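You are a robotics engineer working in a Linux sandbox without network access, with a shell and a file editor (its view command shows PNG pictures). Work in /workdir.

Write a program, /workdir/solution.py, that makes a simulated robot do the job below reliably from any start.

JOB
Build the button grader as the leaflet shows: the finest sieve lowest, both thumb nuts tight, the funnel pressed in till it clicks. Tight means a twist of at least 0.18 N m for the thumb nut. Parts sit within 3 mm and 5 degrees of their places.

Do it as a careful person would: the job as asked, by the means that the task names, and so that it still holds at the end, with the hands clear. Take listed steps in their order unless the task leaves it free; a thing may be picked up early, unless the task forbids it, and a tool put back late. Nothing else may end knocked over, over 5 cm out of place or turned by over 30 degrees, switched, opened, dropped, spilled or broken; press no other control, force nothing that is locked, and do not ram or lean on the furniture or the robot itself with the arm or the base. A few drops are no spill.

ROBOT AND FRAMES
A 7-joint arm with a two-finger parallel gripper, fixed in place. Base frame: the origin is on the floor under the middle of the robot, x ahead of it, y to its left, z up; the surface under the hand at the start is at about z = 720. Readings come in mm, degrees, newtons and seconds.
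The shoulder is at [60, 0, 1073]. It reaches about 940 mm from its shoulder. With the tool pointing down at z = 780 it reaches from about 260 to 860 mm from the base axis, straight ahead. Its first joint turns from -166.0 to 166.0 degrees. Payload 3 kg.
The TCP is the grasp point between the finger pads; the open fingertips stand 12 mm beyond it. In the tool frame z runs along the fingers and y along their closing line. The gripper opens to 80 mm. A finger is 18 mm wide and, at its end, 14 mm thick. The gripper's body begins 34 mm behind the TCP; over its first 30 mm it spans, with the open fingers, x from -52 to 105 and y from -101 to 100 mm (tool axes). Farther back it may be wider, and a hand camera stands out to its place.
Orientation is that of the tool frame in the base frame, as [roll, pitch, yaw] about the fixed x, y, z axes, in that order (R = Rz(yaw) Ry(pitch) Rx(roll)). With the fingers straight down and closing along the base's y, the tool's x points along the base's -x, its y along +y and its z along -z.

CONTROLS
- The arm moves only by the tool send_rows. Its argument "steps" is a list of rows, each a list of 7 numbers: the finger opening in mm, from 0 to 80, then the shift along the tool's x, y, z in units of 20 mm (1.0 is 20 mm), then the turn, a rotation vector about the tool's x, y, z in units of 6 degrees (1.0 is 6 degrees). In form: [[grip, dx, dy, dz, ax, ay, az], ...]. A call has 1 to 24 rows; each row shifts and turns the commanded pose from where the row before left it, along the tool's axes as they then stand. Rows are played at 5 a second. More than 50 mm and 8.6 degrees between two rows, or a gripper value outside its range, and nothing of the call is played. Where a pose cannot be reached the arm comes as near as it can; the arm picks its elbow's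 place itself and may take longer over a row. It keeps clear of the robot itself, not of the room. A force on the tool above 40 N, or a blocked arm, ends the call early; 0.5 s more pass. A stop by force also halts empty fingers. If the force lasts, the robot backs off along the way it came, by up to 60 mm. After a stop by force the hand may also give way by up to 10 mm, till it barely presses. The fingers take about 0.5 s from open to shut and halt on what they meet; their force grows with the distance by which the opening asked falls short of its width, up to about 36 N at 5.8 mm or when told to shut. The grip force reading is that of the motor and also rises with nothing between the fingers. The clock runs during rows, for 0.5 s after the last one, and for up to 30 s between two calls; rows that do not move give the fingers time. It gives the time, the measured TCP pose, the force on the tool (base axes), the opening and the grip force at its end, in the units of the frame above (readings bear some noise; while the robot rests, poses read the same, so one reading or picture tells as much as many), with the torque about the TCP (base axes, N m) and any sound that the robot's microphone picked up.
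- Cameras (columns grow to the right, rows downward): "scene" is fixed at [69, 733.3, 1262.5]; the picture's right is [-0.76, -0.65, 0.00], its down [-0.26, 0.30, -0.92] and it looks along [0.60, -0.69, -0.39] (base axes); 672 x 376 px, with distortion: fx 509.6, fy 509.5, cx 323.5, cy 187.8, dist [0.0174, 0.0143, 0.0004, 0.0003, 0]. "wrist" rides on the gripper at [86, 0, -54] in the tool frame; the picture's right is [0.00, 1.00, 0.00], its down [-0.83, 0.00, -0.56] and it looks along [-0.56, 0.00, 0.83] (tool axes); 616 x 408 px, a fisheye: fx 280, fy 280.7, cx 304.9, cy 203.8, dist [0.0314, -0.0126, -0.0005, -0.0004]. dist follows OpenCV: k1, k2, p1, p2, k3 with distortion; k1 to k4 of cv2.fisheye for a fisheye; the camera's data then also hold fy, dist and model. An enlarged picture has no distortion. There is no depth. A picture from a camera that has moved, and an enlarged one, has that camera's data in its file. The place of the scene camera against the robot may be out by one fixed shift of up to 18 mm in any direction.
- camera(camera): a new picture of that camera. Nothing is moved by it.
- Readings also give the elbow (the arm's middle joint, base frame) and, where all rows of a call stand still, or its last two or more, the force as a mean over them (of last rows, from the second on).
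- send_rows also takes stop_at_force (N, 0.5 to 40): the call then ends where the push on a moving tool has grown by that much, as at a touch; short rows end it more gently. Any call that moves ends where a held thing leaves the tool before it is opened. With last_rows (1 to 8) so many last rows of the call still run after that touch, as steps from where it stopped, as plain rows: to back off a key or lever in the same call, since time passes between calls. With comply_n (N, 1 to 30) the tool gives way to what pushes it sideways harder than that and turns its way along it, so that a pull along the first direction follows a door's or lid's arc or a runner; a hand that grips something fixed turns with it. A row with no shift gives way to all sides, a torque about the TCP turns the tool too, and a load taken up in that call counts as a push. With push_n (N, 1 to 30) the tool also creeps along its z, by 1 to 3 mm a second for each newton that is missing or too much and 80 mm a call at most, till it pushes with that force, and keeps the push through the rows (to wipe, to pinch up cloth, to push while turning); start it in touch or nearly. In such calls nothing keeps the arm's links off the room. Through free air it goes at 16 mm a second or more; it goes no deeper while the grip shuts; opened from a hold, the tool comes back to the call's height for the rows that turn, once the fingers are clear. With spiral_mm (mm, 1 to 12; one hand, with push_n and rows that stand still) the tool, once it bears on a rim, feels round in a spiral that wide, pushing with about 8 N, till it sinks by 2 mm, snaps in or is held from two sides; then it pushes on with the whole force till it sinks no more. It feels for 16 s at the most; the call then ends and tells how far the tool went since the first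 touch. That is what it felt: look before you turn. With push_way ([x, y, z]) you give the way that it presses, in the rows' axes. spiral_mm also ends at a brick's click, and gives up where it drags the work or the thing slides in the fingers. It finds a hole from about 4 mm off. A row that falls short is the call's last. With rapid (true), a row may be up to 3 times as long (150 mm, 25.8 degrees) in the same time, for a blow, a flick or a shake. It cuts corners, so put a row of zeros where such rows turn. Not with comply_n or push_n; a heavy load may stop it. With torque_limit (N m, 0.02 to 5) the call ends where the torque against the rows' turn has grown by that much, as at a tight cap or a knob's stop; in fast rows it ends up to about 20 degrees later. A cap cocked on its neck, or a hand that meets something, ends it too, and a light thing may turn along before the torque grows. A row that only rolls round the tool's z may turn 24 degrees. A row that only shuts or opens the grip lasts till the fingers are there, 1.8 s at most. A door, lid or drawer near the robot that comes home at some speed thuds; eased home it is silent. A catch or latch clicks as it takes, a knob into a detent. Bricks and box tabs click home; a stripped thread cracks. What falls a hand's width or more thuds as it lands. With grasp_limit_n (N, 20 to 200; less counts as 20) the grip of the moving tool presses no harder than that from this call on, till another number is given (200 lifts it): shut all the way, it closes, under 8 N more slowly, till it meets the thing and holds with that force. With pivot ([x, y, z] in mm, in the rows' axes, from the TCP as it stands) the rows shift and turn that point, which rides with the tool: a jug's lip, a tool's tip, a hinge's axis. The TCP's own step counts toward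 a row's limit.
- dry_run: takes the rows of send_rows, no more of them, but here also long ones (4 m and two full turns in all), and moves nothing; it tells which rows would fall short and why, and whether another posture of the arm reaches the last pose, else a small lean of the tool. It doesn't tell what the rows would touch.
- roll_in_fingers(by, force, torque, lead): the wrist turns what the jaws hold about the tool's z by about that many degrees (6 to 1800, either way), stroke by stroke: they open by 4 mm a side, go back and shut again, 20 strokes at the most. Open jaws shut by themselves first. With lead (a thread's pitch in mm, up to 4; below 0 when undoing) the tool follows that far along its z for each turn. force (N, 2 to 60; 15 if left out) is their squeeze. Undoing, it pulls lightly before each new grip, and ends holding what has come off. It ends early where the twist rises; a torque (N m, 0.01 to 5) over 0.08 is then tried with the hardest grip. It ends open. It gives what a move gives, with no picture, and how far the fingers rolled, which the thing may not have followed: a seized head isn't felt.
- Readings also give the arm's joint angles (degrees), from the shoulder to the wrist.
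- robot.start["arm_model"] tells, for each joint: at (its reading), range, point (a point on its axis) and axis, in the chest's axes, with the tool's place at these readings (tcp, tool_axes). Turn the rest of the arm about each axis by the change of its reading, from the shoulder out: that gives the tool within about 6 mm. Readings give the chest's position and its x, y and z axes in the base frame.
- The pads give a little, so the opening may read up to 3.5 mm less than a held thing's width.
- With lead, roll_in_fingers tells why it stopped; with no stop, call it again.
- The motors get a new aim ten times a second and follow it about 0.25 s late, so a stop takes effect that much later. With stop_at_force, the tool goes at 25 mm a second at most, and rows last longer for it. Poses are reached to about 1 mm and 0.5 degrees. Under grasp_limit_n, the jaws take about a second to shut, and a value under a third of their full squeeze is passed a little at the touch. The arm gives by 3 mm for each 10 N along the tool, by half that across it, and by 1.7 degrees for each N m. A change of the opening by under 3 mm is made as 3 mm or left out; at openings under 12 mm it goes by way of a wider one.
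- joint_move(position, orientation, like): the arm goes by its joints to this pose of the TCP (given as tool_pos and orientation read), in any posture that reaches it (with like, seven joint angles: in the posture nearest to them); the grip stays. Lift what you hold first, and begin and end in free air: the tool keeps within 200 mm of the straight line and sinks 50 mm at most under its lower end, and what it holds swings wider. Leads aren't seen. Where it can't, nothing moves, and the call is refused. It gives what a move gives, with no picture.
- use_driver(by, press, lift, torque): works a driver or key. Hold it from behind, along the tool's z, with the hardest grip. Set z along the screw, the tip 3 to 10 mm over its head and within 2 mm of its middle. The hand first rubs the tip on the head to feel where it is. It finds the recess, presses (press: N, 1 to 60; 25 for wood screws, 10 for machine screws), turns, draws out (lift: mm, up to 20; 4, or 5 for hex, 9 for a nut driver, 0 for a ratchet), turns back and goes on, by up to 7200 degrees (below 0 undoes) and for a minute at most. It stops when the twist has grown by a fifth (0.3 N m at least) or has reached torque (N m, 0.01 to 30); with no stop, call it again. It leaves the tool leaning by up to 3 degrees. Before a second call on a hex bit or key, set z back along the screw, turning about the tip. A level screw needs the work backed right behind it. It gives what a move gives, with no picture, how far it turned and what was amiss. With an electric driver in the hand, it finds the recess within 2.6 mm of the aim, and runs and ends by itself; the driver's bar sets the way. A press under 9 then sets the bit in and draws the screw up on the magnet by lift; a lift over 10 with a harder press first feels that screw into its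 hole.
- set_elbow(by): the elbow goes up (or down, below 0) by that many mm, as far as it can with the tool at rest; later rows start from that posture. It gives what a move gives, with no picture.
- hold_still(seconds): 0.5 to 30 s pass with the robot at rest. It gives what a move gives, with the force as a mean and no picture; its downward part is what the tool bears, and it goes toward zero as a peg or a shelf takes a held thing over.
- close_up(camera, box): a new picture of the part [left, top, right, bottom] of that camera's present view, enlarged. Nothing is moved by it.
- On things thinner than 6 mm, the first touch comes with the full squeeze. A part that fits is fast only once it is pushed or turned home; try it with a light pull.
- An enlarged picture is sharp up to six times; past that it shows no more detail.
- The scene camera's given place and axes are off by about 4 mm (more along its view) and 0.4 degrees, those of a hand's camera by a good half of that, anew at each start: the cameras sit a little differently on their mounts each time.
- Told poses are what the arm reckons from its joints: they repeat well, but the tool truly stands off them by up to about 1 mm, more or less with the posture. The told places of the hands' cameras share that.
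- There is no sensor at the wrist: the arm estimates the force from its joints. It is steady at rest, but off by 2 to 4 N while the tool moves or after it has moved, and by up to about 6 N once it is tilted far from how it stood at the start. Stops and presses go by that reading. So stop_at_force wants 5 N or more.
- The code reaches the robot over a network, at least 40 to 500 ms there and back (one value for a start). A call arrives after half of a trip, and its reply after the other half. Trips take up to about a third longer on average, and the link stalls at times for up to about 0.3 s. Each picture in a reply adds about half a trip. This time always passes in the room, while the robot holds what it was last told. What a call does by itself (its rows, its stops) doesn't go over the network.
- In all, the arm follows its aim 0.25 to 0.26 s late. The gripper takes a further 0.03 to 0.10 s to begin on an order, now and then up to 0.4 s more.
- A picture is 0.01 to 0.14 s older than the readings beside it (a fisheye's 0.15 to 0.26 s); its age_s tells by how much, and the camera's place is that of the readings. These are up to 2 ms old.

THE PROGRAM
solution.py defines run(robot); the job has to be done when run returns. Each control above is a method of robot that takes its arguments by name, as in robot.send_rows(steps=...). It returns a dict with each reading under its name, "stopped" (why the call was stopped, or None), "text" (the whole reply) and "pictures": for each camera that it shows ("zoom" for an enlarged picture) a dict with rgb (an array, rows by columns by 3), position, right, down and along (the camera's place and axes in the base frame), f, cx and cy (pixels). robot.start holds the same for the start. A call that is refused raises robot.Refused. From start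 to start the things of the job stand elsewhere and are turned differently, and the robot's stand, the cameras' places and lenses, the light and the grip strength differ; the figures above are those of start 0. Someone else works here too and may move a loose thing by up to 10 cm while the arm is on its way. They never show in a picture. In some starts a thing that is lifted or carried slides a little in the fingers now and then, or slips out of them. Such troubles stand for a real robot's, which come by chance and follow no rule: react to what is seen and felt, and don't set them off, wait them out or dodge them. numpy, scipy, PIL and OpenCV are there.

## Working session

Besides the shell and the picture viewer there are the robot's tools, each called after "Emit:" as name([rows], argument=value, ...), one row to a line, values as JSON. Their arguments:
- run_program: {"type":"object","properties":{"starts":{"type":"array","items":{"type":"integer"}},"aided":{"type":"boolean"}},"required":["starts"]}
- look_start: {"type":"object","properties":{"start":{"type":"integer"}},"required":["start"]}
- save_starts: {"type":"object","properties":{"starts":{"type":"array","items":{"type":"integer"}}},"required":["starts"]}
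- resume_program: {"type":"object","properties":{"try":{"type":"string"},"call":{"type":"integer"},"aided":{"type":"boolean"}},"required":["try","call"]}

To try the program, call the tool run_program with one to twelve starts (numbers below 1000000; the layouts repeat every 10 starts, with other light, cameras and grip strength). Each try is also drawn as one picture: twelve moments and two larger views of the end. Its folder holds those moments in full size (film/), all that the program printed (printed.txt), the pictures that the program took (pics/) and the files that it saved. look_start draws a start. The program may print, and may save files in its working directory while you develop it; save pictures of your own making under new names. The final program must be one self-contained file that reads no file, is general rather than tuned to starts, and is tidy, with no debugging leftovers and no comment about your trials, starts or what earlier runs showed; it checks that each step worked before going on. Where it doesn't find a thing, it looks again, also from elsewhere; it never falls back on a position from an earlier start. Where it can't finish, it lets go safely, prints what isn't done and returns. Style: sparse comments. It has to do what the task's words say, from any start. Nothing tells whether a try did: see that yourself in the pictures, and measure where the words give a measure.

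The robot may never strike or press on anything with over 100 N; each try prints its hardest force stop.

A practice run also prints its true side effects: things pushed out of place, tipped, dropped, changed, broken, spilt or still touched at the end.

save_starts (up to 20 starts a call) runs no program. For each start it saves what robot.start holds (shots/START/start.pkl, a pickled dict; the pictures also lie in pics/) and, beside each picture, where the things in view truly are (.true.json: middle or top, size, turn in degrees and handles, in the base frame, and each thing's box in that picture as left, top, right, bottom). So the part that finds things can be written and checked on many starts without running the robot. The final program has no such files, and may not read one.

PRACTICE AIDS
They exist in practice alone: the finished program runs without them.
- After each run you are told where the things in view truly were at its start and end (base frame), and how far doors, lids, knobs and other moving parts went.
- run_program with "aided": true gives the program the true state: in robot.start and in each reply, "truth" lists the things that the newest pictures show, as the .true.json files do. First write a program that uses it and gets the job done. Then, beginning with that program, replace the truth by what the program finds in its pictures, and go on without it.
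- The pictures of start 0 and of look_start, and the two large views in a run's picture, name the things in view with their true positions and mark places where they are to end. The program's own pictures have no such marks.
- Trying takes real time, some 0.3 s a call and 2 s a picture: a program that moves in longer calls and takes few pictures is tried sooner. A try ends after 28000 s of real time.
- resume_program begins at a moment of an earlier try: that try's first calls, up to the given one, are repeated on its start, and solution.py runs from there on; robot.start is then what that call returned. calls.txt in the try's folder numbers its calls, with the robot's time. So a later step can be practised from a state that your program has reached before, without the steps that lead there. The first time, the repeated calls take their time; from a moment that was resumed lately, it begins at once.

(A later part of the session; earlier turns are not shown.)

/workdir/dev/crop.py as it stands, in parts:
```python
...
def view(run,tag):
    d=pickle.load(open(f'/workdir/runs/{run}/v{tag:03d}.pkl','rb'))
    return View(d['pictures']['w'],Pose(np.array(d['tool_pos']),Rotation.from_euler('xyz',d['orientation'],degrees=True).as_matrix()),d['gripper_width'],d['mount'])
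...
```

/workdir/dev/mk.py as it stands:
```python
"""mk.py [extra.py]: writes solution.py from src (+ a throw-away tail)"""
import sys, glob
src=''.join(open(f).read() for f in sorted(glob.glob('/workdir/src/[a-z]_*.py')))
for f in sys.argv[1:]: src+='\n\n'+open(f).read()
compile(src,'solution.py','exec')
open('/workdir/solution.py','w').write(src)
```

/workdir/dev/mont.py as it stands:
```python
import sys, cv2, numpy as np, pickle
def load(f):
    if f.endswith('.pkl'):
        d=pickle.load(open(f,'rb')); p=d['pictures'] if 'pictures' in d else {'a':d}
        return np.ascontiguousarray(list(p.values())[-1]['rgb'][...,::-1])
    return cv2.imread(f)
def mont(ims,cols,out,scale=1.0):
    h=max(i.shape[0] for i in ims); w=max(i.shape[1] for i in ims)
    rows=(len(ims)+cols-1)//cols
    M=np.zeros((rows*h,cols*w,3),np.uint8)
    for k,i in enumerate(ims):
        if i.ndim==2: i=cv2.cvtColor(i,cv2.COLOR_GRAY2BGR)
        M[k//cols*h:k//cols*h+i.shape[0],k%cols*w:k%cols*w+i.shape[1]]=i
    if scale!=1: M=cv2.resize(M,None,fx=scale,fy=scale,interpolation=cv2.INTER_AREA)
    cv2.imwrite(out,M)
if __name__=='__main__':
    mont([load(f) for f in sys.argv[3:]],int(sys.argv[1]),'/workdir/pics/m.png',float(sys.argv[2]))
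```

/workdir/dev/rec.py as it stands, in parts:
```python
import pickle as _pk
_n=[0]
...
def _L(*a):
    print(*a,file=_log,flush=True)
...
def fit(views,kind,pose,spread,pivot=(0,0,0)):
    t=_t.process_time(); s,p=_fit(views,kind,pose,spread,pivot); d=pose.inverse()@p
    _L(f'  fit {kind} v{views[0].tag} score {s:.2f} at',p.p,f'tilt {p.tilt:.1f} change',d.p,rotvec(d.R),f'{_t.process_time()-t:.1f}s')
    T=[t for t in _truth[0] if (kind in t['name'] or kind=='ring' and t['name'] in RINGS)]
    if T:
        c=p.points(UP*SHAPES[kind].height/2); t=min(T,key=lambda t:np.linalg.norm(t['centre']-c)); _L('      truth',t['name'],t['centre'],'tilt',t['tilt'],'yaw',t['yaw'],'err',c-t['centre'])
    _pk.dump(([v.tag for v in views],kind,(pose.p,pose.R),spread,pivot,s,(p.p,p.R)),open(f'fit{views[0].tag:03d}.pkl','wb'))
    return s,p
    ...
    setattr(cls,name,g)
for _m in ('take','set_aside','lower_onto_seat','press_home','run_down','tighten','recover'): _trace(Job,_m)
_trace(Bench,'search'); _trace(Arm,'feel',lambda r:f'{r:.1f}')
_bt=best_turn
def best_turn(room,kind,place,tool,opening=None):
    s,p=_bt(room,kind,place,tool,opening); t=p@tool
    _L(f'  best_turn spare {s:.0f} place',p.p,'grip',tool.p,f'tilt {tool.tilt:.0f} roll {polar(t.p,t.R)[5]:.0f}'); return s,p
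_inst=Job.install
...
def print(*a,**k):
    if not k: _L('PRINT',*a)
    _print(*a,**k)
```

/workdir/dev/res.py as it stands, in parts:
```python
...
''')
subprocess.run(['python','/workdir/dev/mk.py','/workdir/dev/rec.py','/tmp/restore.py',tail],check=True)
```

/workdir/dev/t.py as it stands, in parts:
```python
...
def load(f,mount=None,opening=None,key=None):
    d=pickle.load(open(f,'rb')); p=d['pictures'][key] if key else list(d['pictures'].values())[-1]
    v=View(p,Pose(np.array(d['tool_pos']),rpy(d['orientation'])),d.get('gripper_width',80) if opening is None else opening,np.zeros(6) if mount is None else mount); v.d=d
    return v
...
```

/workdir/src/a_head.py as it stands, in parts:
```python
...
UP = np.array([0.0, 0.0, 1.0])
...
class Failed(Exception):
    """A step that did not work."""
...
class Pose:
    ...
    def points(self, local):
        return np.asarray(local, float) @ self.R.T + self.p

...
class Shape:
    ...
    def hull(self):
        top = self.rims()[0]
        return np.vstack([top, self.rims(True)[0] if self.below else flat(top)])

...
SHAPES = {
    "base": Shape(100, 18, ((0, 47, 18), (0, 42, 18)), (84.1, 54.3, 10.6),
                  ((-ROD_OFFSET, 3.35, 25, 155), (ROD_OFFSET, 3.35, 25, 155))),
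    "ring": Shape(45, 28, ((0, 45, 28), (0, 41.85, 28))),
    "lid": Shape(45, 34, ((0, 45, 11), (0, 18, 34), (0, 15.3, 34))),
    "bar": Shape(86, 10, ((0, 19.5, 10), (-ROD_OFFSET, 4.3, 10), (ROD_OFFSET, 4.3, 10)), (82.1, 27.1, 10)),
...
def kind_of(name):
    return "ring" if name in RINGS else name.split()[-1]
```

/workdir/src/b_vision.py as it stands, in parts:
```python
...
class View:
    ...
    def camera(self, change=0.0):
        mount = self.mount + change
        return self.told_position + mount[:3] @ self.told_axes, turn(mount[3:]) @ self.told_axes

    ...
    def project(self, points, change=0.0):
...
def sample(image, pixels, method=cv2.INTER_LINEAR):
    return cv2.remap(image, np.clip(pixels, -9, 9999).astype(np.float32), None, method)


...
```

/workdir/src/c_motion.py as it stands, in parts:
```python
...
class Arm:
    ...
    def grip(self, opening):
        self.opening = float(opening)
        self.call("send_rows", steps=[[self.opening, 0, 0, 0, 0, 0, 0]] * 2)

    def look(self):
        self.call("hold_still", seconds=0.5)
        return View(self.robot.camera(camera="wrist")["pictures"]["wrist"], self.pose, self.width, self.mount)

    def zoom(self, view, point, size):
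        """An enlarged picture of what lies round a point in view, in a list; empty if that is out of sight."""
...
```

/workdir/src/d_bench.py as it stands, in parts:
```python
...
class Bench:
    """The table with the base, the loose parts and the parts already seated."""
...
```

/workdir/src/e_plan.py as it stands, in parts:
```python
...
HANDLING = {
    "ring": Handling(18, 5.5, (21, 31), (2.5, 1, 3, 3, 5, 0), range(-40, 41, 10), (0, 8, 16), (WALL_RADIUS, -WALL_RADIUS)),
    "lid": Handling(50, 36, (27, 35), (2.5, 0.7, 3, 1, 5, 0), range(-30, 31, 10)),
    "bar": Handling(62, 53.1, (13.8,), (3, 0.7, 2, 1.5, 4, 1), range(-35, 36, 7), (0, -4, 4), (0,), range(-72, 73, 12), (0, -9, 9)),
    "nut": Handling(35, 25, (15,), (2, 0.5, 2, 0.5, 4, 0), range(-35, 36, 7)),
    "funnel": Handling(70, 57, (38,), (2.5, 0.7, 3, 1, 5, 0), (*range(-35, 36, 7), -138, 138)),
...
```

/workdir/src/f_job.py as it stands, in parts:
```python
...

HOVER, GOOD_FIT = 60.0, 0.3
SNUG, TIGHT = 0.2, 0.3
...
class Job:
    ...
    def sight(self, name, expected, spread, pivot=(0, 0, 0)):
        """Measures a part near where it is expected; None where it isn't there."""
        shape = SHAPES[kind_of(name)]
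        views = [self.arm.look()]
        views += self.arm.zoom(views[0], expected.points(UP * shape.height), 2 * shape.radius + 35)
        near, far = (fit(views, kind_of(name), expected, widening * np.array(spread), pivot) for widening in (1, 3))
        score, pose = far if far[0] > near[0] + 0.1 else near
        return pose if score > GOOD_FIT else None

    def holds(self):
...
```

```bash
cd /workdir && python - <<'EOF'
s=open('src/f_job.py').read()
s=s.replace('''        shape = SHAPES[kind_of(name)]
        views = [self.arm.look()]
        views += self.arm.zoom(views[0], expected.points(UP * shape.height), 2 * shape.radius + 35)
        near, far = (fit(views, kind_of(name), expected, widening * np.array(spread), pivot) for widening in (1, 3))
        score, pose = far if far[0] > near[0] + 0.1 else near
        return pose if score > GOOD_FIT else None
''','''        kind, views = kind_of(name), [self.arm.look()]
        views += self.arm.zoom(views[0], expected.points(UP * SHAPES[kind].height), 2 * SHAPES[kind].radius + 35)
        least = 0.45 if kind == "bar" else 0.3
        score, pose = fit(views, kind, expected, spread, pivot)
        if score < least + 0.25:
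            wider = fit(views, kind, expected, 3 * np.array(spread), pivot)
            if wider[0] > max(score, least) + 0.1:
                return wider[1]
        return pose if score > least else None
''').replace("HOVER, GOOD_FIT = 60.0, 0.3","HOVER = 60.0")
open('src/f_job.py','w').write(s)
s=open('dev/rec.py').read()
s=s.replace("'run_down','tighten','recover')","'run_down','tighten','recover','pick_up_fallen')")
s=s.replace("_bt=best_turn","""_loc=Bench.locate
_nl=[0]
def _locate(self,name,views):
    P=lambda p:(p.p,p.R)
    _pk.dump(dict(name=name,views=[v.tag for v in views],base=P(self.base),loose={a:P(p) for a,p in self.loose.items()},seated={a:P(p) for a,p in self.seated.items()},hull=self.hull.points,cloud=None if self.cloud is None else self.cloud.data.astype(np.float32),clock=self.arm.state['clock'],mount=self.arm.mount,opening=self.arm.opening),open(f'snap_loc{_nl[0]}.pkl','wb'))
    _L('locate',_nl[0],name,'found on table' if name in self.loose else 'MISSING'); _nl[0]+=1; t=_t.process_time()
    r=_loc(self,name,views); _L('LOCATED',name,r and (r.points(UP*SHAPES[kind_of(name)].height/2).round(1).tolist(),round(r.tilt)),f'{_t.process_time()-t:.0f}s'); return r
Bench.locate=_locate
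_bt=best_turn""")
s=s.replace("tilt {tool.tilt:.0f}","tilt {180-tool.tilt:.0f} world {180-t.tilt:.0f}")
s=s.replace("_pk.dump(([v.tag for v in views],kind,(pose.p,pose.R),spread,pivot,s,(p.p,p.R)),open(f'fit{views[0].tag:03d}.pkl','wb'))","if not _os.path.exists(f'fit{views[0].tag:03d}.pkl'): _pk.dump(([v.tag for v in views],kind,(pose.p,pose.R),spread,pivot,s,(p.p,p.R)),open(f'fit{views[0].tag:03d}.pkl','wb'))").replace("import pickle as _pk","import pickle as _pk, os as _os")
open('dev/rec.py','w').write(s)
EOF
cat > dev/x_drop2.py <<'EOF'
_S=dict(job=None,left=None,rng=None,count={})
_P=dict(ring=0.25,lid=0.4,bar=0.5,nut=0.4,funnel=1.0)
_los=Job.lower_onto_seat
def _l(self):
    n=self.held; k=kind_of(n); c=_S['count'].get(n,0); _S['job']=self
    if _S['rng'] is None: _S['rng']=np.random.default_rng(int(self.arm.robot.start['pictures']['wrist']['rgb'].astype(int).sum()))
    if c<(3 if k=='funnel' else 1) and _S['rng'].random()<_P[k]: _S['left']=int(_S['rng'].integers(4,13))
    _S['count'][n]=c+1
    try: return _los(self)
    finally: _S['left']=None
Job.lower_onto_seat=_l
_c2=Arm.call
def _cd(self,control,**k):
    if _S['left'] is not None and control=='send_rows' and 'stop_at_force' not in k and 'push_n' not in k:
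        rows=k['steps']
        if _S['left']<len(rows):
            job=_S['job']; cut=_S['left']; _S['left']=None
            rows=[list(r) for r in rows[:cut+2]]
            for r in rows[cut:]: r[0]=min(80,HANDLING[kind_of(job.held)].opening+8)
            _L('DROP',job.held)
            _c2(self,control,steps=rows); self.grip(0)
            raise Failed('it slipped out of the fingers (made)')
        _S['left']-=len(rows)
    return _c2(self,control,**k)
Arm.call=_cd
EOF
python dev/mk.py dev/rec.py dev/x_drop2.py
```

```text
(no output)
```

Emit:
run_program(starts=[60,61,62,63,64,65], aided=true)

```text
start 60: the program ran to its end; ended at 2156 s after 1008 calls; force stops 0; side effects: none; picture: runs/026_start60/film.png
truly, at the start (base frame, mm): catch pan middle [799.0, 272.0, 734.0], turned -90.0 degrees; blue sieve middle [566.0, -15.0, 734.0], turned 178.0 degrees; green sieve middle [498.0, 150.0, 734.0], turned -178.0 degrees; yellow sieve middle [765.0, -236.0, 734.0], turned 99.0 degrees; orange sieve middle [589.0, 264.0, 734.0], turned -88.0 degrees; red sieve middle [693.0, -58.0, 734.0], turned -159.0 degrees; sieve lid middle [700.0, 392.0, 737.0], turned 105.0 degrees; clamp bar middle [820.0, 113.0, 725.0], turned -89.0 degrees; thumb nut middle [811.0, -72.0, 727.0], turned -84.0 degrees; thumb nut middle [625.0, 168.0, 727.0], turned 87.0 degrees; funnel middle [486.0, -185.0, 741.0], turned 29.0 degrees
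truly, at the end (base frame, mm): catch pan middle [696.0, 110.0, 746.0], turned -111.0 degrees; blue sieve middle [696.0, 110.0, 768.0], turned 120.0 degrees; green sieve middle [696.0, 110.0, 790.0], turned 103.0 degrees; yellow sieve middle [696.0, 109.0, 812.0], turned 52.0 degrees; orange sieve middle [696.0, 109.0, 834.0], turned 179.0 degrees; red sieve middle [696.0, 110.0, 856.0], turned -90.0 degrees; sieve lid middle [697.0, 109.0, 881.0], turned 86.0 degrees; clamp bar middle [696.0, 109.0, 882.0], turned -90.0 degrees; thumb nut middle [695.0, 42.0, 894.0], turned -115.0 degrees; thumb nut middle [695.0, 178.0, 894.0], turned 84.0 degrees; funnel middle [697.0, 109.0, 906.0], turned 72.0 degrees; leaflet middle [986.0, 50.0, 853.0], turned -93.0 degrees
truly, parts that move: top chest drawer slides from 0 (shut) to 313 (open) mm: 0 at the start, 0 to 0 on the way, 0 at the end
catch pan: it slipped out of the fingers (made)
red sieve: it slipped out of the fingers (made)
sieve lid: it slipped out of the fingers
second thumb nut: it slipped out of the fingers (made)
funnel: it slipped out of the fingers (made)
funnel: it slipped out of the fingers (made)
funnel: it slipped out of the fingers (made)
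The grader is built.

start 61: the program ran to its end; ended at 1783 s after 993 calls; force stops 0; side effects: none; picture: runs/026_start61/film.png
truly, at the start (base frame, mm): catch pan middle [540.0, -238.0, 734.0], turned -58.0 degrees; blue sieve middle [559.0, -445.0, 734.0], turned -40.0 degrees; green sieve middle [461.0, 72.0, 734.0], turned -127.0 degrees; yellow sieve middle [712.0, -530.0, 734.0], turned 73.0 degrees; orange sieve middle [465.0, -97.0, 734.0], turned -98.0 degrees; red sieve middle [687.0, -396.0, 734.0], turned -93.0 degrees; sieve lid middle [655.0, 42.0, 737.0], turned -106.0 degrees; clamp bar middle [788.0, -223.0, 725.0], turned 95.0 degrees; thumb nut middle [666.0, -55.0, 727.0], turned 5.0 degrees; thumb nut middle [742.0, -82.0, 727.0], turned -66.0 degrees; funnel middle [500.0, -578.0, 741.0], turned -78.0 degrees
truly, at the end (base frame, mm): catch pan middle [645.0, -240.0, 746.0], turned -88.0 degrees; blue sieve middle [645.0, -240.0, 768.0], turned -58.0 degrees; green sieve middle [645.0, -240.0, 790.0], turned 169.0 degrees; yellow sieve middle [717.0, -468.0, 748.0], turned 71.0 degrees; orange sieve middle [465.0, -97.0, 734.0], turned -98.0 degrees; red sieve middle [686.0, -393.0, 734.0], turned -93.0 degrees; sieve lid middle [655.0, 42.0, 737.0], turned -106.0 degrees; clamp bar middle [788.0, -223.0, 725.0], turned 95.0 degrees; thumb nut middle [666.0, -55.0, 727.0], turned 5.0 degrees; thumb nut middle [742.0, -82.0, 727.0], turned -66.0 degrees; funnel middle [500.0, -578.0, 741.0], turned -78.0 degrees; leaflet middle [946.0, -222.0, 853.0], turned -91.0 degrees
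truly, parts that move: top chest drawer slides from 0 (shut) to 313 (open) mm: 0 at the start, 0 to 0 on the way, 0 at the end
green sieve: it is not where it was
yellow sieve: it slipped out of the fingers (made)
yellow sieve: it is nowhere to be seen
yellow sieve: it is nowhere to be seen
yellow sieve: it is nowhere to be seen
yellow sieve: it is nowhere to be seen
yellow sieve: it is nowhere to be seen
yellow sieve: it is nowhere to be seen
yellow sieve: it is nowhere to be seen
giving up at: yellow sieve
Not done: fit the yellow sieve, fit the orange sieve, fit the red sieve, fit the sieve lid, fit the clamp bar, fit the first thumb nut, fit the second thumb nut, fit the funnel, tighten the first thumb nut, tighten the second thumb nut

start 62: the program ran to its end; ended at 2682 s after 1310 calls; force stops 0; side effects: none; picture: runs/026_start62/film.png
truly, at the start (base frame, mm): catch pan middle [743.0, 315.0, 734.0], turned -84.0 degrees; blue sieve middle [524.0, -73.0, 734.0], turned 53.0 degrees; green sieve middle [422.0, 373.0, 734.0], turned 116.0 degrees; yellow sieve middle [698.0, -112.0, 734.0], turned -130.0 degrees; orange sieve middle [610.0, 378.0, 734.0], turned -64.0 degrees; red sieve middle [525.0, 151.0, 734.0], turned -105.0 degrees; sieve lid middle [775.0, 452.0, 737.0], turned -104.0 degrees; clamp bar middle [768.0, 154.0, 725.0], turned -85.0 degrees; thumb nut middle [605.0, 474.0, 727.0], turned 134.0 degrees; thumb nut middle [596.0, 56.0, 727.0], turned -74.0 degrees; funnel middle [668.0, 51.0, 741.0], turned 2.0 degrees
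truly, at the end (base frame, mm): catch pan middle [645.0, 161.0, 746.0], turned 72.0 degrees; blue sieve middle [645.0, 160.0, 768.0], turned 2.0 degrees; green sieve middle [645.0, 160.0, 790.0], turned 13.0 degrees; yellow sieve middle [645.0, 160.0, 812.0], turned 173.0 degrees; orange sieve middle [644.0, 160.0, 834.0], turned -166.0 degrees; red sieve middle [644.0, 160.0, 856.0], turned -145.0 degrees; sieve lid middle [644.0, 160.0, 881.0], turned -108.0 degrees; clamp bar middle [645.0, 161.0, 882.0], turned 90.0 degrees; thumb nut middle [645.0, 92.0, 894.0], turned 67.0 degrees; thumb nut middle [567.0, 102.0, 733.0], turned 179.0 degrees; funnel middle [635.0, -16.0, 741.0], turned -5.0 degrees; leaflet middle [928.0, 108.0, 853.0], turned -92.0 degrees
sieve lid: it slipped out of the fingers
first thumb nut: it slipped out of the fingers
second thumb nut: it is nowhere to be seen
second thumb nut: it is nowhere to be seen
second thumb nut: it is nowhere to be seen
second thumb nut: it is nowhere to be seen
second thumb nut: it is nowhere to be seen
second thumb nut: it is nowhere to be seen
second thumb nut: it is nowhere to be seen
second thumb nut: it is nowhere to be seen
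giving up at: second thumb nut
Not done: fit the second thumb nut, fit the funnel, tighten the first thumb nut, tighten the second thumb nut

start 63: the program ran to its end; ended at 2308 s after 1180 calls; force stops 4, the hardest at 40 N; side effects: none; picture: runs/026_start63/film.png
truly, at the start (base frame, mm): catch pan middle [750.0, 273.0, 734.0], turned -90.0 degrees; blue sieve middle [463.0, -9.0, 734.0], turned 47.0 degrees; green sieve middle [445.0, 291.0, 734.0], turned 96.0 degrees; yellow sieve middle [782.0, -174.0, 734.0], turned -91.0 degrees; orange sieve middle [553.0, 150.0, 734.0], turned -90.0 degrees; red sieve middle [741.0, -40.0, 734.0], turned 119.0 degrees; sieve lid middle [762.0, 383.0, 737.0], turned 88.0 degrees; clamp bar middle [824.0, 130.0, 725.0], turned -89.0 degrees; thumb nut middle [552.0, 239.0, 727.0], turned 32.0 degrees; thumb nut middle [569.0, 47.0, 727.0], turned 73.0 degrees; funnel middle [645.0, -191.0, 741.0], turned -85.0 degrees
truly, at the end (base frame, mm): catch pan middle [696.0, 109.0, 746.0], turned -112.0 degrees; blue sieve middle [696.0, 109.0, 768.0], turned -8.0 degrees; green sieve middle [695.0, 109.0, 790.0], turned 0.0 degrees; yellow sieve middle [695.0, 109.0, 812.0], turned -142.0 degrees; orange sieve middle [695.0, 110.0, 834.0], turned 173.0 degrees; red sieve middle [695.0, 110.0, 855.0], turned -175.0 degrees; sieve lid middle [695.0, 109.0, 880.0], turned 70.0 degrees; clamp bar middle [696.0, 109.0, 882.0], turned -90.0 degrees; thumb nut middle [695.0, 42.0, 894.0], turned -21.0 degrees; thumb nut middle [695.0, 178.0, 894.0], turned 52.0 degrees; funnel middle [585.0, -271.0, 741.0], turned -78.0 degrees; top chest drawer middle [823.0, -620.0, 734.0], slid to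 0.0 (shut 0.0, open 313.0)
truly, parts that move: top chest drawer slides from 0 (shut) to 313 (open) mm: 0 at the start, 0 to 0 on the way, 0 at the end
catch pan: it slipped out of the fingers (made)
yellow sieve: it slipped out of the fingers (made)
funnel: it slipped out of the fingers (made)
funnel: it slipped out of the fingers (made)
funnel: it is not where it was
funnel: it slipped out of the fingers (made)
funnel: the arm stopped: stopped in row 4: the force on the tool passed its limit at 40 N (the readings are from after the stop); the commanded pose is now the measured one
funnel: the arm stopped: stopped in row 4: the force on the tool passed its limit at 40 N (the readings are from after the stop); the commanded pose is now the measured one
funnel: the arm stopped: stopped in row 4: the force on the tool passed its limit at 40 N (the readings are from after the stop); the commanded pose is now the measured one
funnel: the arm stopped: stopped in row 2: the force on the tool passed its limit at 40 N (the readings are from after the stop); the commanded pose is now the measured one
giving up at: funnel
Not done: fit the funnel

start 64: the program ran to its end; ended at 3543 s after 1812 calls; force stops 0; side effects: none; picture: runs/026_start64/film.png
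truly, at the start (base frame, mm): catch pan middle [230.0, 718.0, 734.0], turned 179.0 degrees; blue sieve middle [458.0, 745.0, 734.0], turned 4.0 degrees; green sieve middle [88.0, 597.0, 734.0], turned -93.0 degrees; yellow sieve middle [682.0, 484.0, 734.0], turned -121.0 degrees; orange sieve middle [206.0, 528.0, 734.0], turned -5.0 degrees; red sieve middle [622.0, 635.0, 734.0], turned -48.0 degrees; sieve lid middle [98.0, 764.0, 737.0], turned 28.0 degrees; clamp bar middle [362.0, 478.0, 725.0], turned 125.0 degrees; thumb nut middle [263.0, 804.0, 727.0], turned -142.0 degrees; thumb nut middle [501.0, 624.0, 727.0], turned 121.0 degrees; funnel middle [558.0, 504.0, 741.0], turned -170.0 degrees
truly, at the end (base frame, mm): catch pan middle [390.0, 645.0, 746.0], turned 134.0 degrees; blue sieve middle [390.0, 645.0, 768.0], turned -136.0 degrees; green sieve middle [390.0, 645.0, 790.0], turned -151.0 degrees; yellow sieve middle [390.0, 645.0, 812.0], turned -129.0 degrees; orange sieve middle [390.0, 645.0, 834.0], turned -17.0 degrees; red sieve middle [390.0, 644.0, 856.0], turned 18.0 degrees; sieve lid middle [390.0, 644.0, 881.0], turned 1.0 degrees; clamp bar middle [391.0, 645.0, 881.0], turned 0.0 degrees; thumb nut middle [458.0, 645.0, 893.0], turned 43.0 degrees; funnel middle [551.0, 621.0, 741.0], turned 79.0 degrees
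catch pan: it is not where it was
orange sieve: it slipped out of the fingers (made)
sieve lid: it slipped out of the fingers (made)
clamp bar: it slipped out of the fingers (made)
first thumb nut: it slipped out of the fingers (made)
funnel: it slipped out of the fingers (made)
funnel: it slipped out of the fingers (made)
funnel: it slipped out of the fingers (made)
funnel: it is nowhere to be seen
funnel: it is nowhere to be seen
funnel: it is nowhere to be seen
funnel: it is nowhere to be seen
funnel: it is nowhere to be seen
giving up at: funnel
Not done: fit the funnel

start 65: the program ran to its end; ended at 2173 s after 1271 calls; force stops 0; side effects: none; picture: runs/026_start65/film.png
truly, at the start (base frame, mm): catch pan middle [560.0, 443.0, 734.0], turned 30.0 degrees; blue sieve middle [570.0, 143.0, 734.0], turned 15.0 degrees; green sieve middle [324.0, 446.0, 734.0], turned -104.0 degrees; yellow sieve middle [884.0, 129.0, 734.0], turned -73.0 degrees; orange sieve middle [487.0, 268.0, 734.0], turned 8.0 degrees; red sieve middle [758.0, 227.0, 734.0], turned -20.0 degrees; sieve lid middle [528.0, 589.0, 737.0], turned -133.0 degrees; clamp bar middle [737.0, 412.0, 725.0], turned -48.0 degrees; thumb nut middle [384.0, 350.0, 727.0], turned -128.0 degrees; thumb nut middle [696.0, 131.0, 727.0], turned 21.0 degrees; funnel middle [733.0, -62.0, 741.0], turned 122.0 degrees
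truly, at the end (base frame, mm): catch pan middle [661.0, 320.0, 746.0], turned 158.0 degrees; blue sieve middle [661.0, 321.0, 768.0], turned -28.0 degrees; green sieve middle [661.0, 321.0, 790.0], turned 162.0 degrees; yellow sieve middle [661.0, 321.0, 812.0], turned -49.0 degrees; orange sieve middle [662.0, 321.0, 834.0], turned -50.0 degrees; red sieve middle [662.0, 321.0, 856.0], turned -45.0 degrees; sieve lid middle [662.0, 322.0, 881.0], turned -156.0 degrees; clamp bar middle [662.0, 321.0, 882.0], turned -45.0 degrees; thumb nut middle [709.0, 274.0, 894.0], turned -170.0 degrees; thumb nut middle [453.0, 137.0, 733.0], turned 143.0 degrees; funnel middle [733.0, -62.0, 741.0], turned 122.0 degrees; button back middle [361.0, 651.0, 744.0], turned -45.0 degrees; button back middle [322.0, 612.0, 744.0], turned -45.0 degrees; button back middle [400.0, 689.0, 744.0], turned -45.0 degrees; button centre middle [403.0, 608.0, 725.0], turned -45.0 degrees; parts rail middle [361.0, 651.0, 729.0], turned 45.0 degrees
catch pan: it slipped out of the fingers (made)
blue sieve: it slipped out of the fingers (made)
green sieve: it slipped out of the fingers
first thumb nut: it slipped out of the fingers (made)
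second thumb nut: it slipped out of the fingers (made)
second thumb nut: it is nowhere to be seen
second thumb nut: it is nowhere to be seen
second thumb nut: it is nowhere to be seen
second thumb nut: it is nowhere to be seen
second thumb nut: it is nowhere to be seen
second thumb nut: it is nowhere to be seen
second thumb nut: it is nowhere to be seen
giving up at: second thumb nut
Not done: fit the second thumb nut, fit the funnel, tighten the first thumb nut, tighten the second thumb nut
```

```bash
cd /workdir; for s in 60 61 62 63 64 65; do echo "== $s"; grep -E "^(DROP|locate|LOCATED|PRINT|pick_up|take .*False|set_aside)" runs/026_start$s/log.txt | grep -v pick_up | cut -c1-110 | awk '!s[$0]++' | head -42 | paste -sd'|' | sed 's/PRINT //g; s/it slipped out of the fingers/slip/g; s/found on table/T/g; s/ {.to_seat.: False}//g'; done
```

```text
== 60
DROP catch pan|catch pan: slip (made)|locate 0 catch pan T|LOCATED catch pan ([801.5, 294.3, 734.6], 0) 2s|DROP red sieve|red sieve: slip (made)|locate 1 red sieve T|LOCATED red sieve ([725.0, -33.3, 734.4], 0) 2s|sieve lid: slip|locate 2 sieve lid T|LOCATED sieve lid ([701.5, 392.1, 738.6], 1) 4s|take clamp bar|set_aside |take first thumb nut|take second thumb nut|DROP second thumb nut|second thumb nut: slip (made)|locate 3 second thumb nut MISSING|LOCATED second thumb nut ([678.7, 177.2, 894.5], 2) 41s|locate 4 second thumb nut T|LOCATED second thumb nut ([581.0, 193.3, 727.7], 0) 1s|DROP funnel|funnel: slip (made)|locate 5 funnel T|LOCATED funnel ([533.0, -160.3, 741.9], 1) 3s|locate 6 funnel T|LOCATED funnel ([558.2, -133.0, 742.0], 1) 2s|locate 7 funnel MISSING|LOCATED funnel ([588.6, -145.1, 742.9], 64) 97s|take funnel|locate 8 funnel T|LOCATED funnel ([605.3, -142.9, 742.2], 1) 2s|The grader is built.
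== 61
green sieve: it is not where it was|DROP yellow sieve|yellow sieve: slip (made)|locate 0 yellow sieve T|LOCATED yellow sieve None 40s|yellow sieve: it is nowhere to be seen|locate 1 yellow sieve T|LOCATED yellow sieve None 47s|locate 2 yellow sieve T|LOCATED yellow sieve None 42s|locate 3 yellow sieve T|locate 4 yellow sieve T|locate 5 yellow sieve T|LOCATED yellow sieve None 49s|locate 6 yellow sieve T|LOCATED yellow sieve None 37s|giving up at: yellow sieve|Not done: fit the yellow sieve, fit the orange sieve, fit the red sieve, fit the sieve lid, fit the clam
== 62
take funnel|set_aside |take first thumb nut|sieve lid: slip|locate 0 sieve lid T|LOCATED sieve lid ([775.0, 452.3, 738.7], 0) 2s|take clamp bar|DROP first thumb nut|first thumb nut: slip|locate 1 first thumb nut T|LOCATED first thumb nut ([605.8, 474.0, 727.5], 3) 1s|locate 2 first thumb nut T|LOCATED first thumb nut ([612.8, 464.0, 727.9], 2) 1s|locate 3 second thumb nut MISSING|LOCATED second thumb nut None 41s|second thumb nut: it is nowhere to be seen|locate 4 second thumb nut MISSING|LOCATED second thumb nut None 47s|locate 5 second thumb nut MISSING|LOCATED second thumb nut None 44s|locate 6 second thumb nut MISSING|locate 7 second thumb nut MISSING|LOCATED second thumb nut None 38s|locate 8 second thumb nut MISSING|LOCATED second thumb nut None 37s|locate 9 second thumb nut MISSING|LOCATED second thumb nut None 29s|locate 10 second thumb nut MISSING|LOCATED second thumb nut None 33s|giving up at: second thumb nut|Not done: fit the second thumb nut, fit the funnel, tighten the first thumb nut, tighten the second thum
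== 63
DROP catch pan|catch pan: slip (made)|locate 0 catch pan T|LOCATED catch pan ([749.8, 269.1, 734.4], 0) 3s|DROP yellow sieve|yellow sieve: slip (made)|locate 1 yellow sieve T|LOCATED yellow sieve ([786.0, -175.3, 734.8], 0) 1s|take clamp bar|set_aside |DROP funnel|funnel: slip (made)|locate 2 funnel MISSING|LOCATED funnel ([621.7, -210.5, 742.6], 64) 129s|take funnel|locate 3 funnel T|LOCATED funnel ([638.7, -170.7, 742.6], 0) 3s|locate 4 funnel MISSING|LOCATED funnel ([632.7, -184.8, 742.7], 64) 119s|funnel: it is not where it was|locate 5 funnel MISSING|LOCATED funnel ([644.9, -189.9, 743.0], 64) 126s|locate 6 funnel T|LOCATED funnel ([639.6, -171.1, 742.3], 1) 2s|locate 7 funnel MISSING|LOCATED funnel ([585.8, -272.4, 744.3], 180) 100s|funnel: the arm stopped: stopped in row 4: the force on the tool passed its limit at 40 N (the readings |locate 8 funnel MISSING|LOCATED funnel ([585.8, -272.4, 744.1], 179) 94s|locate 9 funnel MISSING|LOCATED funnel ([585.6, -272.4, 744.2], 180) 97s|locate 10 funnel MISSING|LOCATED funnel ([585.6, -272.3, 744.4], 180) 97s|funnel: the arm stopped: stopped in row 2: the force on the tool passed its limit at 40 N (the readings |giving up at: funnel|Not done: fit the funnel
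== 64
take first thumb nut|set_aside |catch pan: it is not where it was|locate 0 first thumb nut T|LOCATED first thumb nut ([472.5, 526.6, 727.8], 4) 1s|locate 1 first thumb nut T|LOCATED first thumb nut ([473.2, 501.1, 727.5], 4) 1s|locate 2 first thumb nut T|LOCATED first thumb nut ([472.8, 501.9, 727.6], 2) 1s|take blue sieve|DROP orange sieve|orange sieve: slip (made)|locate 3 orange sieve T|LOCATED orange sieve ([244.3, 565.9, 734.8], 0) 3s|DROP sieve lid|sieve lid: slip (made)|locate 4 sieve lid T|LOCATED sieve lid ([98.3, 757.7, 738.9], 0) 3s|DROP clamp bar|clamp bar: slip (made)|locate 5 clamp bar T|LOCATED clamp bar ([364.8, 490.6, 725.5], 0) 2s|DROP first thumb nut|first thumb nut: slip (made)|locate 6 first thumb nut T|LOCATED first thumb nut ([263.3, 804.4, 727.8], 1) 1s|take second thumb nut|DROP funnel|funnel: slip (made)|locate 7 funnel T|LOCATED funnel ([504.1, 558.9, 742.6], 0) 2s|locate 8 funnel T|LOCATED funnel ([503.6, 556.7, 742.2], 0) 2s|locate 9 funnel MISSING|LOCATED funnel None 97s|funnel: it is nowhere to be seen|locate 10 funnel MISSING|LOCATED funnel None 111s|locate 11 funnel MISSING|LOCATED funnel None 108s|locate 12 funnel MISSING|locate 13 funnel MISSING
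== 65
take clamp bar|set_aside |DROP catch pan|catch pan: slip (made)|locate 0 catch pan T|LOCATED catch pan ([555.8, 263.3, 733.9], 0) 2s|DROP blue sieve|blue sieve: slip (made)|locate 1 blue sieve T|LOCATED blue sieve ([599.0, 171.4, 733.9], 0) 2s|green sieve: slip|locate 2 green sieve T|LOCATED green sieve ([438.0, 397.8, 733.9], 0) 2s|DROP first thumb nut|first thumb nut: slip (made)|locate 3 first thumb nut T|LOCATED first thumb nut ([501.9, 347.3, 727.1], 1) 1s|DROP second thumb nut|second thumb nut: slip (made)|locate 4 second thumb nut MISSING|LOCATED second thumb nut None 48s|second thumb nut: it is nowhere to be seen|locate 5 second thumb nut MISSING|LOCATED second thumb nut None 46s|locate 6 second thumb nut MISSING|locate 7 second thumb nut MISSING|LOCATED second thumb nut None 43s|locate 8 second thumb nut MISSING|LOCATED second thumb nut None 44s|locate 9 second thumb nut MISSING|LOCATED second thumb nut None 35s|locate 10 second thumb nut MISSING|LOCATED second thumb nut None 37s|giving up at: second thumb nut|Not done: fit the second thumb nut, fit the funnel, tighten the first thumb nut, tighten the second thum
```

View /workdir/runs/026_start63/film.png

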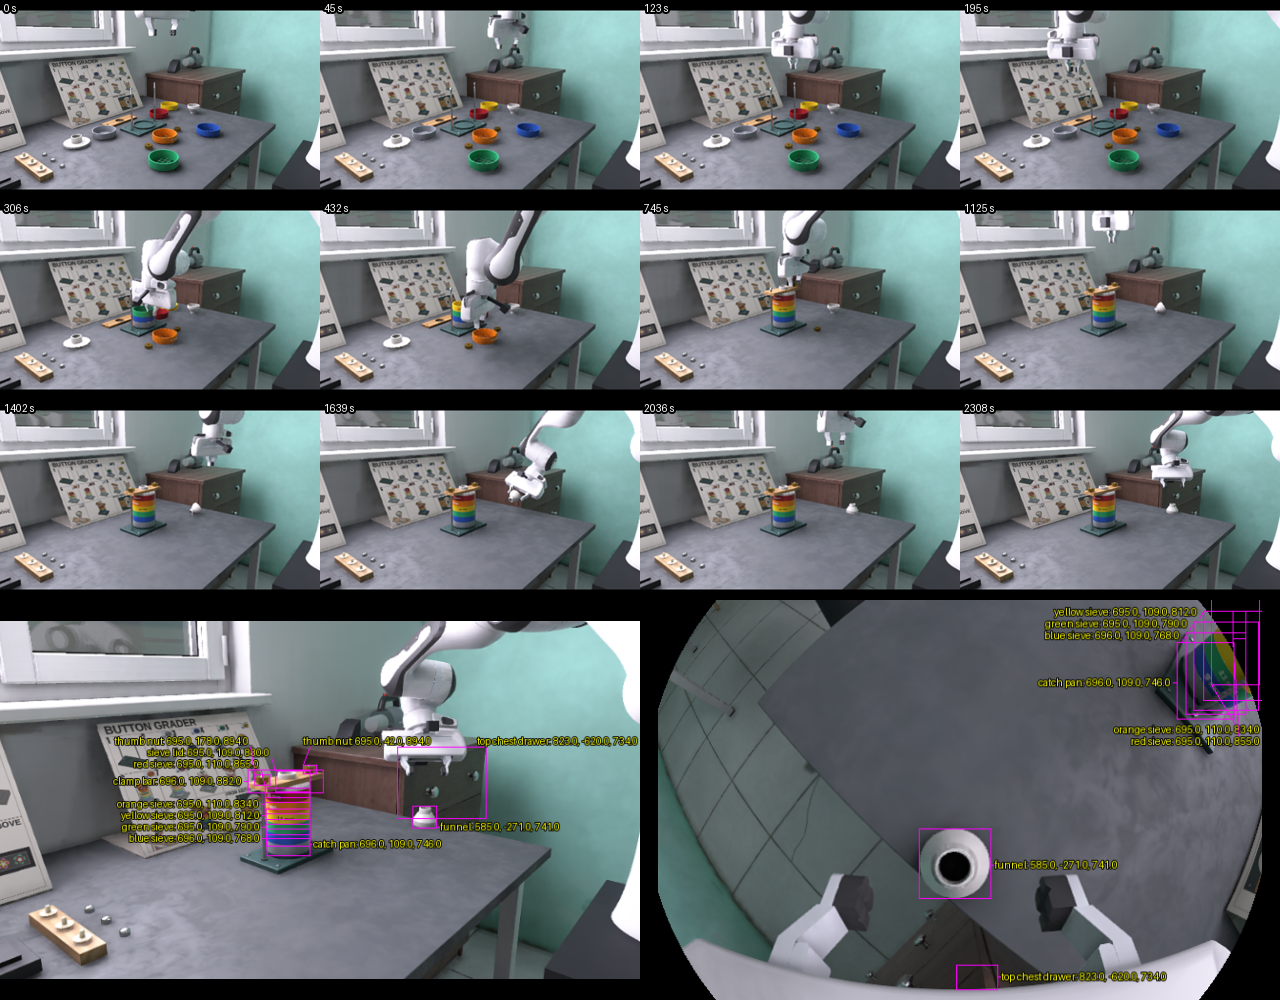

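```bash
cd /workdir && f=runs/026_start63/log.txt; n=$(grep -n "LOCATED funnel (\[585.8, -272.4, 744.3" $f | cut -d: -f1); sed -n "$((n-3)),$((n+10))p" $f | cut -c1-250; echo; grep -B4 "passed its limit" $f | grep -E "best_turn|send_rows" | cut -c1-200; echo; n=$(grep -n "LOCATED funnel (\[632.7" $f | cut -d: -f1); sed -n "$((n)),$((n+14))p" $f | cut -c1-200;  echo; n=$(grep -n "LOCATED funnel (\[621.7" $f | cut -d: -f1); sed -n "$((n)),$((n+32))p" $f | cut -c1-200
```

```text
    1850.5 joint_move 0  [545.1, -308.0, 974.9] [-180.0, 0.1, -117.8] F [1.9, -1.2, 1.5] w 0.0 18.1 
  fit funnel v242 score 0.57 at [ 586.  -272.4  765.8] tilt 179.5 change [ 0.7 -1.8 -2.2] [-0.9 -1.1  0. ] 2.1s
      truth funnel [585.0, -271.0, 741.0] tilt 180 yaw -78.0 err [ 0.8 -1.4  3.3]
LOCATED funnel ([585.8, -272.4, 744.3], 180) 100s
take funnel {'to_seat': False}
  best_turn spare 18 place [ 586.  -272.4  765.8] grip [ 4.7 -0.  25.8] tilt 138 world 42 roll 21
    1855.6 send_rows 2 {} [545.0, -308.1, 974.8] [-180.0, 0.1, -117.8] F [1.8, -1.2, 1.5] w 70.0 0.0 
    1860.8 send_rows 23 {} [588.8, -276.0, 840.0] [-179.5, -42.6, 131.6] F [-0.1, -2.8, 1.3] w 70.0 0.0 
    1862.2 send_rows 4 {} [588.9, -275.5, 800.0] [-179.6, -42.1, 131.7] F [1.1, -2.6, 1.4] w 70.0 0.0 
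    1863.5 joint_move 0  [589.0, -275.6, 800.4] [-179.6, -42.1, 131.7] F [1.6, -1.8, 0.3] w 70.0 0.1 
  fit funnel v248 score 0.60 at [ 585.8 -272.5  765.8] tilt 179.5 change [-0.1  0.2  0. ] [0. 0. 0.] 0.1s
      truth funnel [585.0, -271.0, 741.0] tilt 180 yaw -78.0 err [ 0.7 -1.4  3.3]
    1866.2 send_rows 4 {} [591.8, -278.3, 792.5] [178.6, -38.5, 132.5] F [0.2, 0.4, 2.2] w 70.0 0.0 ['stopped in row 4: the force on the tool passed its limit at 40 N (the readings are from after the stop); the commanded pose is now the measured one'
PRINT funnel: the arm stopped: stopped in row 4: the force on the tool passed its limit at 40 N (the readings are from after the stop); the commanded pose is now the measured one

    1862.2 send_rows 4 {} [588.9, -275.5, 800.0] [-179.6, -42.1, 131.7] F [1.1, -2.6, 1.4] w 70.0 0.0 
    1866.2 send_rows 4 {} [591.8, -278.3, 792.5] [178.6, -38.5, 132.5] F [0.2, 0.4, 2.2] w 70.0 0.0 ['stopped in row 4: the force on the tool passed its limit at 40 N (the readings are from after the 
    2010.0 send_rows 4 {} [589.3, -275.6, 799.9] [179.7, -42.5, 131.9] F [0.8, -1.0, 1.6] w 70.0 0.0 
    2014.0 send_rows 4 {} [591.0, -279.1, 788.3] [177.8, -38.3, 132.7] F [0.1, 0.0, 0.9] w 70.0 0.1 ['stopped in row 4: the force on the tool passed its limit at 40 N (the readings are from after the 
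    2160.5 send_rows 4 {} [590.1, -277.9, 788.0] [178.3, -38.6, 132.4] F [0.2, -1.2, 1.2] w 70.0 0.1 ['stopped in row 4: the force on the tool passed its limit at 40 N (the readings are from after the
    2306.6 send_rows 4 {} [588.7, -276.3, 797.3] [179.6, -41.8, 131.9] F [-0.4, -2.1, 1.1] w 70.0 0.1 ['stopped in row 2: the force on the tool passed its limit at 40 N (the readings are from after th

LOCATED funnel ([632.7, -184.8, 742.7], 64) 119s
take funnel {'to_seat': False}
  best_turn spare 18 place [ 641.9 -167.8  733.2] grip [ 1.7 -0.  39.8] tilt 14 world 51 roll 84
    1422.4 send_rows 2 {} [587.1, -242.6, 974.6] [-180.0, 0.0, -110.1] F [1.0, -0.3, 0.3] w 69.8 0.1 
    1427.8 send_rows 24 {} [604.6, -204.4, 848.0] [144.5, -17.0, 122.5] F [1.1, 0.0, 0.3] w 69.8 0.1 
    1429.9 send_rows 8 {} [609.6, -192.8, 809.9] [156.9, -46.3, 86.5] F [0.7, -0.7, 1.1] w 69.8 0.0 
    1431.9 joint_move 0  [609.2, -192.5, 809.9] [157.0, -46.2, 86.5] F [-0.9, -0.2, -0.6] w 69.8 0.1 
  fit funnel v173 score 0.16 at [ 639.6 -169.   728.8] tilt 63.9 change [-4.3  2.9 -0. ] [0. 0. 0.] 0.3s
      truth funnel [644.0, -189.0, 742.0] tilt 64 yaw -18.0 err [-13.6   3.   -3.8]
  fit funnel v173 score 0.16 at [ 640.9 -169.8  728.7] tilt 63.9 change [-4.9  1.5  0. ] [0. 0. 0.] 0.2s
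      truth funnel [644.0, -189.0, 742.0] tilt 64 yaw -18.0 err [-12.4   2.2  -3.9]
PRINT funnel: it is not where it was
recover 
    1435.3 send_rows 4 {} [609.2, -192.6, 870.2] [157.0, -46.2, 86.5] F [0.2, 0.2, 0.6] w 69.8 0.1 
search 

LOCATED funnel ([621.7, -210.5, 742.6], 64) 129s
take funnel {'to_seat': False}
  best_turn spare 18 place [ 634.3 -195.9  733.2] grip [ 1.7 -0.  39.8] tilt 14 world 51 roll 93
    1183.7 send_rows 2 {} [570.8, -264.7, 974.9] [179.9, -0.3, -112.4] F [2.3, -1.0, 1.0] w 70.4 0.1 
    1189.1 send_rows 24 {} [590.5, -228.2, 855.9] [144.8, -9.3, 119.4] F [0.8, -0.4, -0.5] w 70.4 0.0 
    1191.7 send_rows 10 {} [596.5, -213.2, 809.5] [155.7, -46.1, 75.9] F [-0.4, 0.8, -0.8] w 70.4 0.0 
  fit funnel v134 score 0.71 at [ 633.8 -196.3  731.8] tilt 63.8 change [-1.4  0.6  0. ] [0. 0. 0.] 0.1s
      truth funnel [621.0, -209.0, 742.0] tilt 64 yaw -63.0 err [ 0.2 -1.9 -0.7]
    1194.7 send_rows 4 {} [603.7, -218.0, 777.9] [156.2, -46.3, 75.3] F [-1.2, -0.3, -0.3] w 70.4 0.1 
feel 
    1196.3 send_rows 4 {'stop_at_force': 7} [610.4, -222.2, 751.2] [156.0, -45.8, 75.6] F [-0.6, -0.3, -0.3] w 70.4 0.0 
 -> feel 0.4
    1197.5 send_rows 2 {} [610.4, -222.4, 751.3] [156.0, -45.8, 75.6] F [-0.6, -0.5, -0.4] w 57.2 25.6 
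    1199.0 send_rows 4 {} [610.2, -222.8, 811.1] [156.0, -45.8, 75.6] F [0.0, -0.7, -1.8] w 57.2 25.9 
set_aside 
  best_turn spare 18 place [ 638.6 -170.2  720. ] grip [ 1.7 -0.  39.8] tilt 14 world 14 roll 20
    1203.0 send_rows 4 {} [610.4, -222.4, 860.3] [156.0, -45.8, 75.6] F [-0.1, -0.8, -0.5] w 57.2 26.1 
    1208.3 send_rows 24 {} [634.4, -176.5, 859.2] [172.4, 11.7, 134.0] F [1.0, -1.2, -0.4] w 57.2 25.5 
    1209.7 send_rows 4 {} [637.7, -169.3, 859.9] [179.8, 14.2, 143.8] F [0.3, -0.7, 0.3] w 57.2 25.8 
    1211.1 send_rows 4 {} [637.1, -168.4, 800.1] [179.8, 14.0, 144.3] F [0.7, -1.8, 0.6] w 57.2 26.1 
    1212.3 joint_move 0  [637.1, -168.6, 800.1] [179.8, 14.0, 144.3] F [1.5, -2.4, -1.0] w 57.2 25.7 
  fit funnel v136 score 0.79 at [ 637.8 -170.2  759.9] tilt 1.6 change [ 0.2  1.  -0.4] [ 1.1  1.4 -0. ] 0.3s
      truth funnel [638.0, -169.0, 780.0] tilt 1 yaw -8.0 err [-0.4 -0.6  1.4]
    1214.7 send_rows 1 {} [638.6, -169.5, 785.0] [179.0, 12.8, 143.6] F [0.8, -1.9, -0.5] w 57.2 26.2 
feel 
    1216.8 send_rows 4 {'stop_at_force': 7} [638.1, -170.2, 761.2] [178.9, 12.3, 144.1] F [2.4, -1.2, 0.1] w 57.2 25.8 ["stopped in row 4: the force on the tool changed by as much as was asked; the co
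 -> feel 1.0
    1218.0 send_rows 2 {} [637.5, -169.3, 760.8] [178.9, 12.3, 144.1] F [2.5, -0.9, -0.2] w 70.2 0.2 
    1219.3 send_rows 4 {} [637.1, -169.3, 820.9] [178.9, 12.3, 144.1] F [-0.6, -1.8, -0.9] w 70.2 0.1 
search 
    1221.5 send_rows 8 {} [640.8, -147.4, 1050.6] [179.9, 0.3, 165.7] F [1.0, -1.1, -1.4] w 70.2 0.2 
    1225.0 send_rows 8 {} [651.5, 101.3, 1049.5] [-179.7, 0.0, -170.1] F [1.2, -1.0, 0.7] w 70.2 0.1 
    1226.0 joint_move 0  [651.7, 101.3, 1049.8] [-179.8, 0.0, -170.2] F [1.4, -0.7, 0.7] w 70.2 0.0 
```

```bash
cd /workdir && cat > dev/loc.py <<'EOF'
import sys,glob,re,os; sys.path.insert(0,'/workdir/dev')
from crop import *
np.set_printoptions(precision=1,suppress=True,linewidth=170)
def loc(run,n):
    d=pickle.load(open(f'/workdir/runs/{run}/snap_loc{n}.pkl','rb'))
    d['V']=[view(run,t) for t in d['views']]
    b=Bench(None); b.base=Pose(*d['base']); b.loose={a:Pose(*p) for a,p in d['loose'].items()}; b.seated={a:Pose(*p) for a,p in d['seated'].items()}
    b.hull=Delaunay(d['hull']); b.cloud=None if d['cloud'] is None else cKDTree(d['cloud']); d['bench']=b
    T=[]
    for t in d['views']:
        f=f'/workdir/runs/{run}/t{t:03d}.pkl'
        if os.path.exists(f): T+=pickle.load(open(f,'rb'))
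    name=d['name']; c=[t for t in T if t['name']==name or 'nut' in name and 'nut' in t['name']]
    known=[p.p for a,p in {**b.loose,**b.seated}.items() if a!=name]
    if 'nut' in name: c=[t for t in c if all(np.linalg.norm(t['centre']-k-UP*7)>10 for k in known)]
    d['t']=c[-1] if c else None
    return d
def crops(V,c,radius,n=2):
    out=[]
    for v in V:
        px=v.project(c); r=v.f[0]*radius*1.9/np.linalg.norm(c-v.camera()[0])
        if sample(v.open,px[None,None])[0,0]>.9:
            out.append((r,cv2.resize(cv2.getRectSubPix(np.ascontiguousarray(v.rgb[...,::-1]),(int(2*r),int(2*r)),tuple(map(float,px))),(300,300),interpolation=cv2.INTER_CUBIC)))
    out=[o[1] for o in sorted(out,key=lambda o:-o[0])[:n]]
    return out+[np.zeros((300,300,3),np.uint8)]*(n-len(out))
if __name__=='__main__':
    ims=[]
    for a in sys.argv[1:]:
        r,n=a.split(':'); d=loc(r,n); t=d['t']; print(a,d['name'],t and (t['centre'],t['tilt']),len(d['V']))
        ims+=crops(d['V'],np.array(t['centre']),SHAPES[kind_of(d['name'])].radius)
    mont(ims,4,'/workdir/pics/m.png')
EOF
python dev/loc.py 026_start61:0 026_start64:9 026_start62:4 026_start65:5; cp pics/m.png pics/m1.png; python dev/crop.py 42:5 43:3 50:6 44:4 45:6 48:1; grep -A3 "^locate 0" runs/026_start61/log.txt | cut -c1-150; grep -E "fit ring|truth" runs/026_start61/log.txt | sed -n '/score/,$p' | tail -44 | head -6 | cut -c1-170
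```

```text
026_start61:0 yellow sieve ([717.0, -468.0, 748.0], 22) 5
026_start64:9 funnel ([551.0, 621.0, 741.0], 180) 10
026_start62:4 second thumb nut ([567.0, 102.0, 733.0], 90) 10
026_start65:5 second thumb nut ([453.0, 137.0, 733.0], 90) 10
locate 0 yellow sieve found on table
    363.9 send_rows 8 {} [622.6, -399.9, 974.8] [179.9, 0.1, 144.7] F [1.8, 0.4, 0.1] w 0.0 30.0 
    369.2 send_rows 15 {} [692.0, -387.6, 974.6] [-179.8, -0.2, 54.2] F [0.1, 0.5, -0.3] w 0.0 30.1 
    370.4 joint_move 0  [692.0, -387.9, 975.0] [-179.9, -0.1, 54.3] F [1.7, 1.5, -0.5] w 0.0 30.9 
  fit ring v298 score 0.32 at [ 721.5 -464.3  723.4] tilt 5.6 change [-1.1 -0.8  2.1] [-0.6  2.  -0. ] 1.5s
      truth yellow sieve [717.0, -468.0, 748.0] tilt 22 yaw 71.0 err [  3.2   3.1 -10.7]
  fit ring v309 score 0.32 at [ 722.1 -464.4  722.7] tilt 6.5 change [2.6 4.  2.7] [ 2.2 -6.1  0. ] 1.1s
      truth yellow sieve [717.0, -468.0, 748.0] tilt 22 yaw 71.0 err [  3.6   3.  -11.4]
  fit ring v315 score 0.30 at [ 642.2 -233.7  789. ] tilt 11.3 change [ 6.6  3.  -9. ] [  3.1 -10.8   0. ] 1.9s
      truth green sieve [645.0, -240.0, 790.0] tilt 0 yaw 169.0 err [-2.1  3.7 12.7]
```

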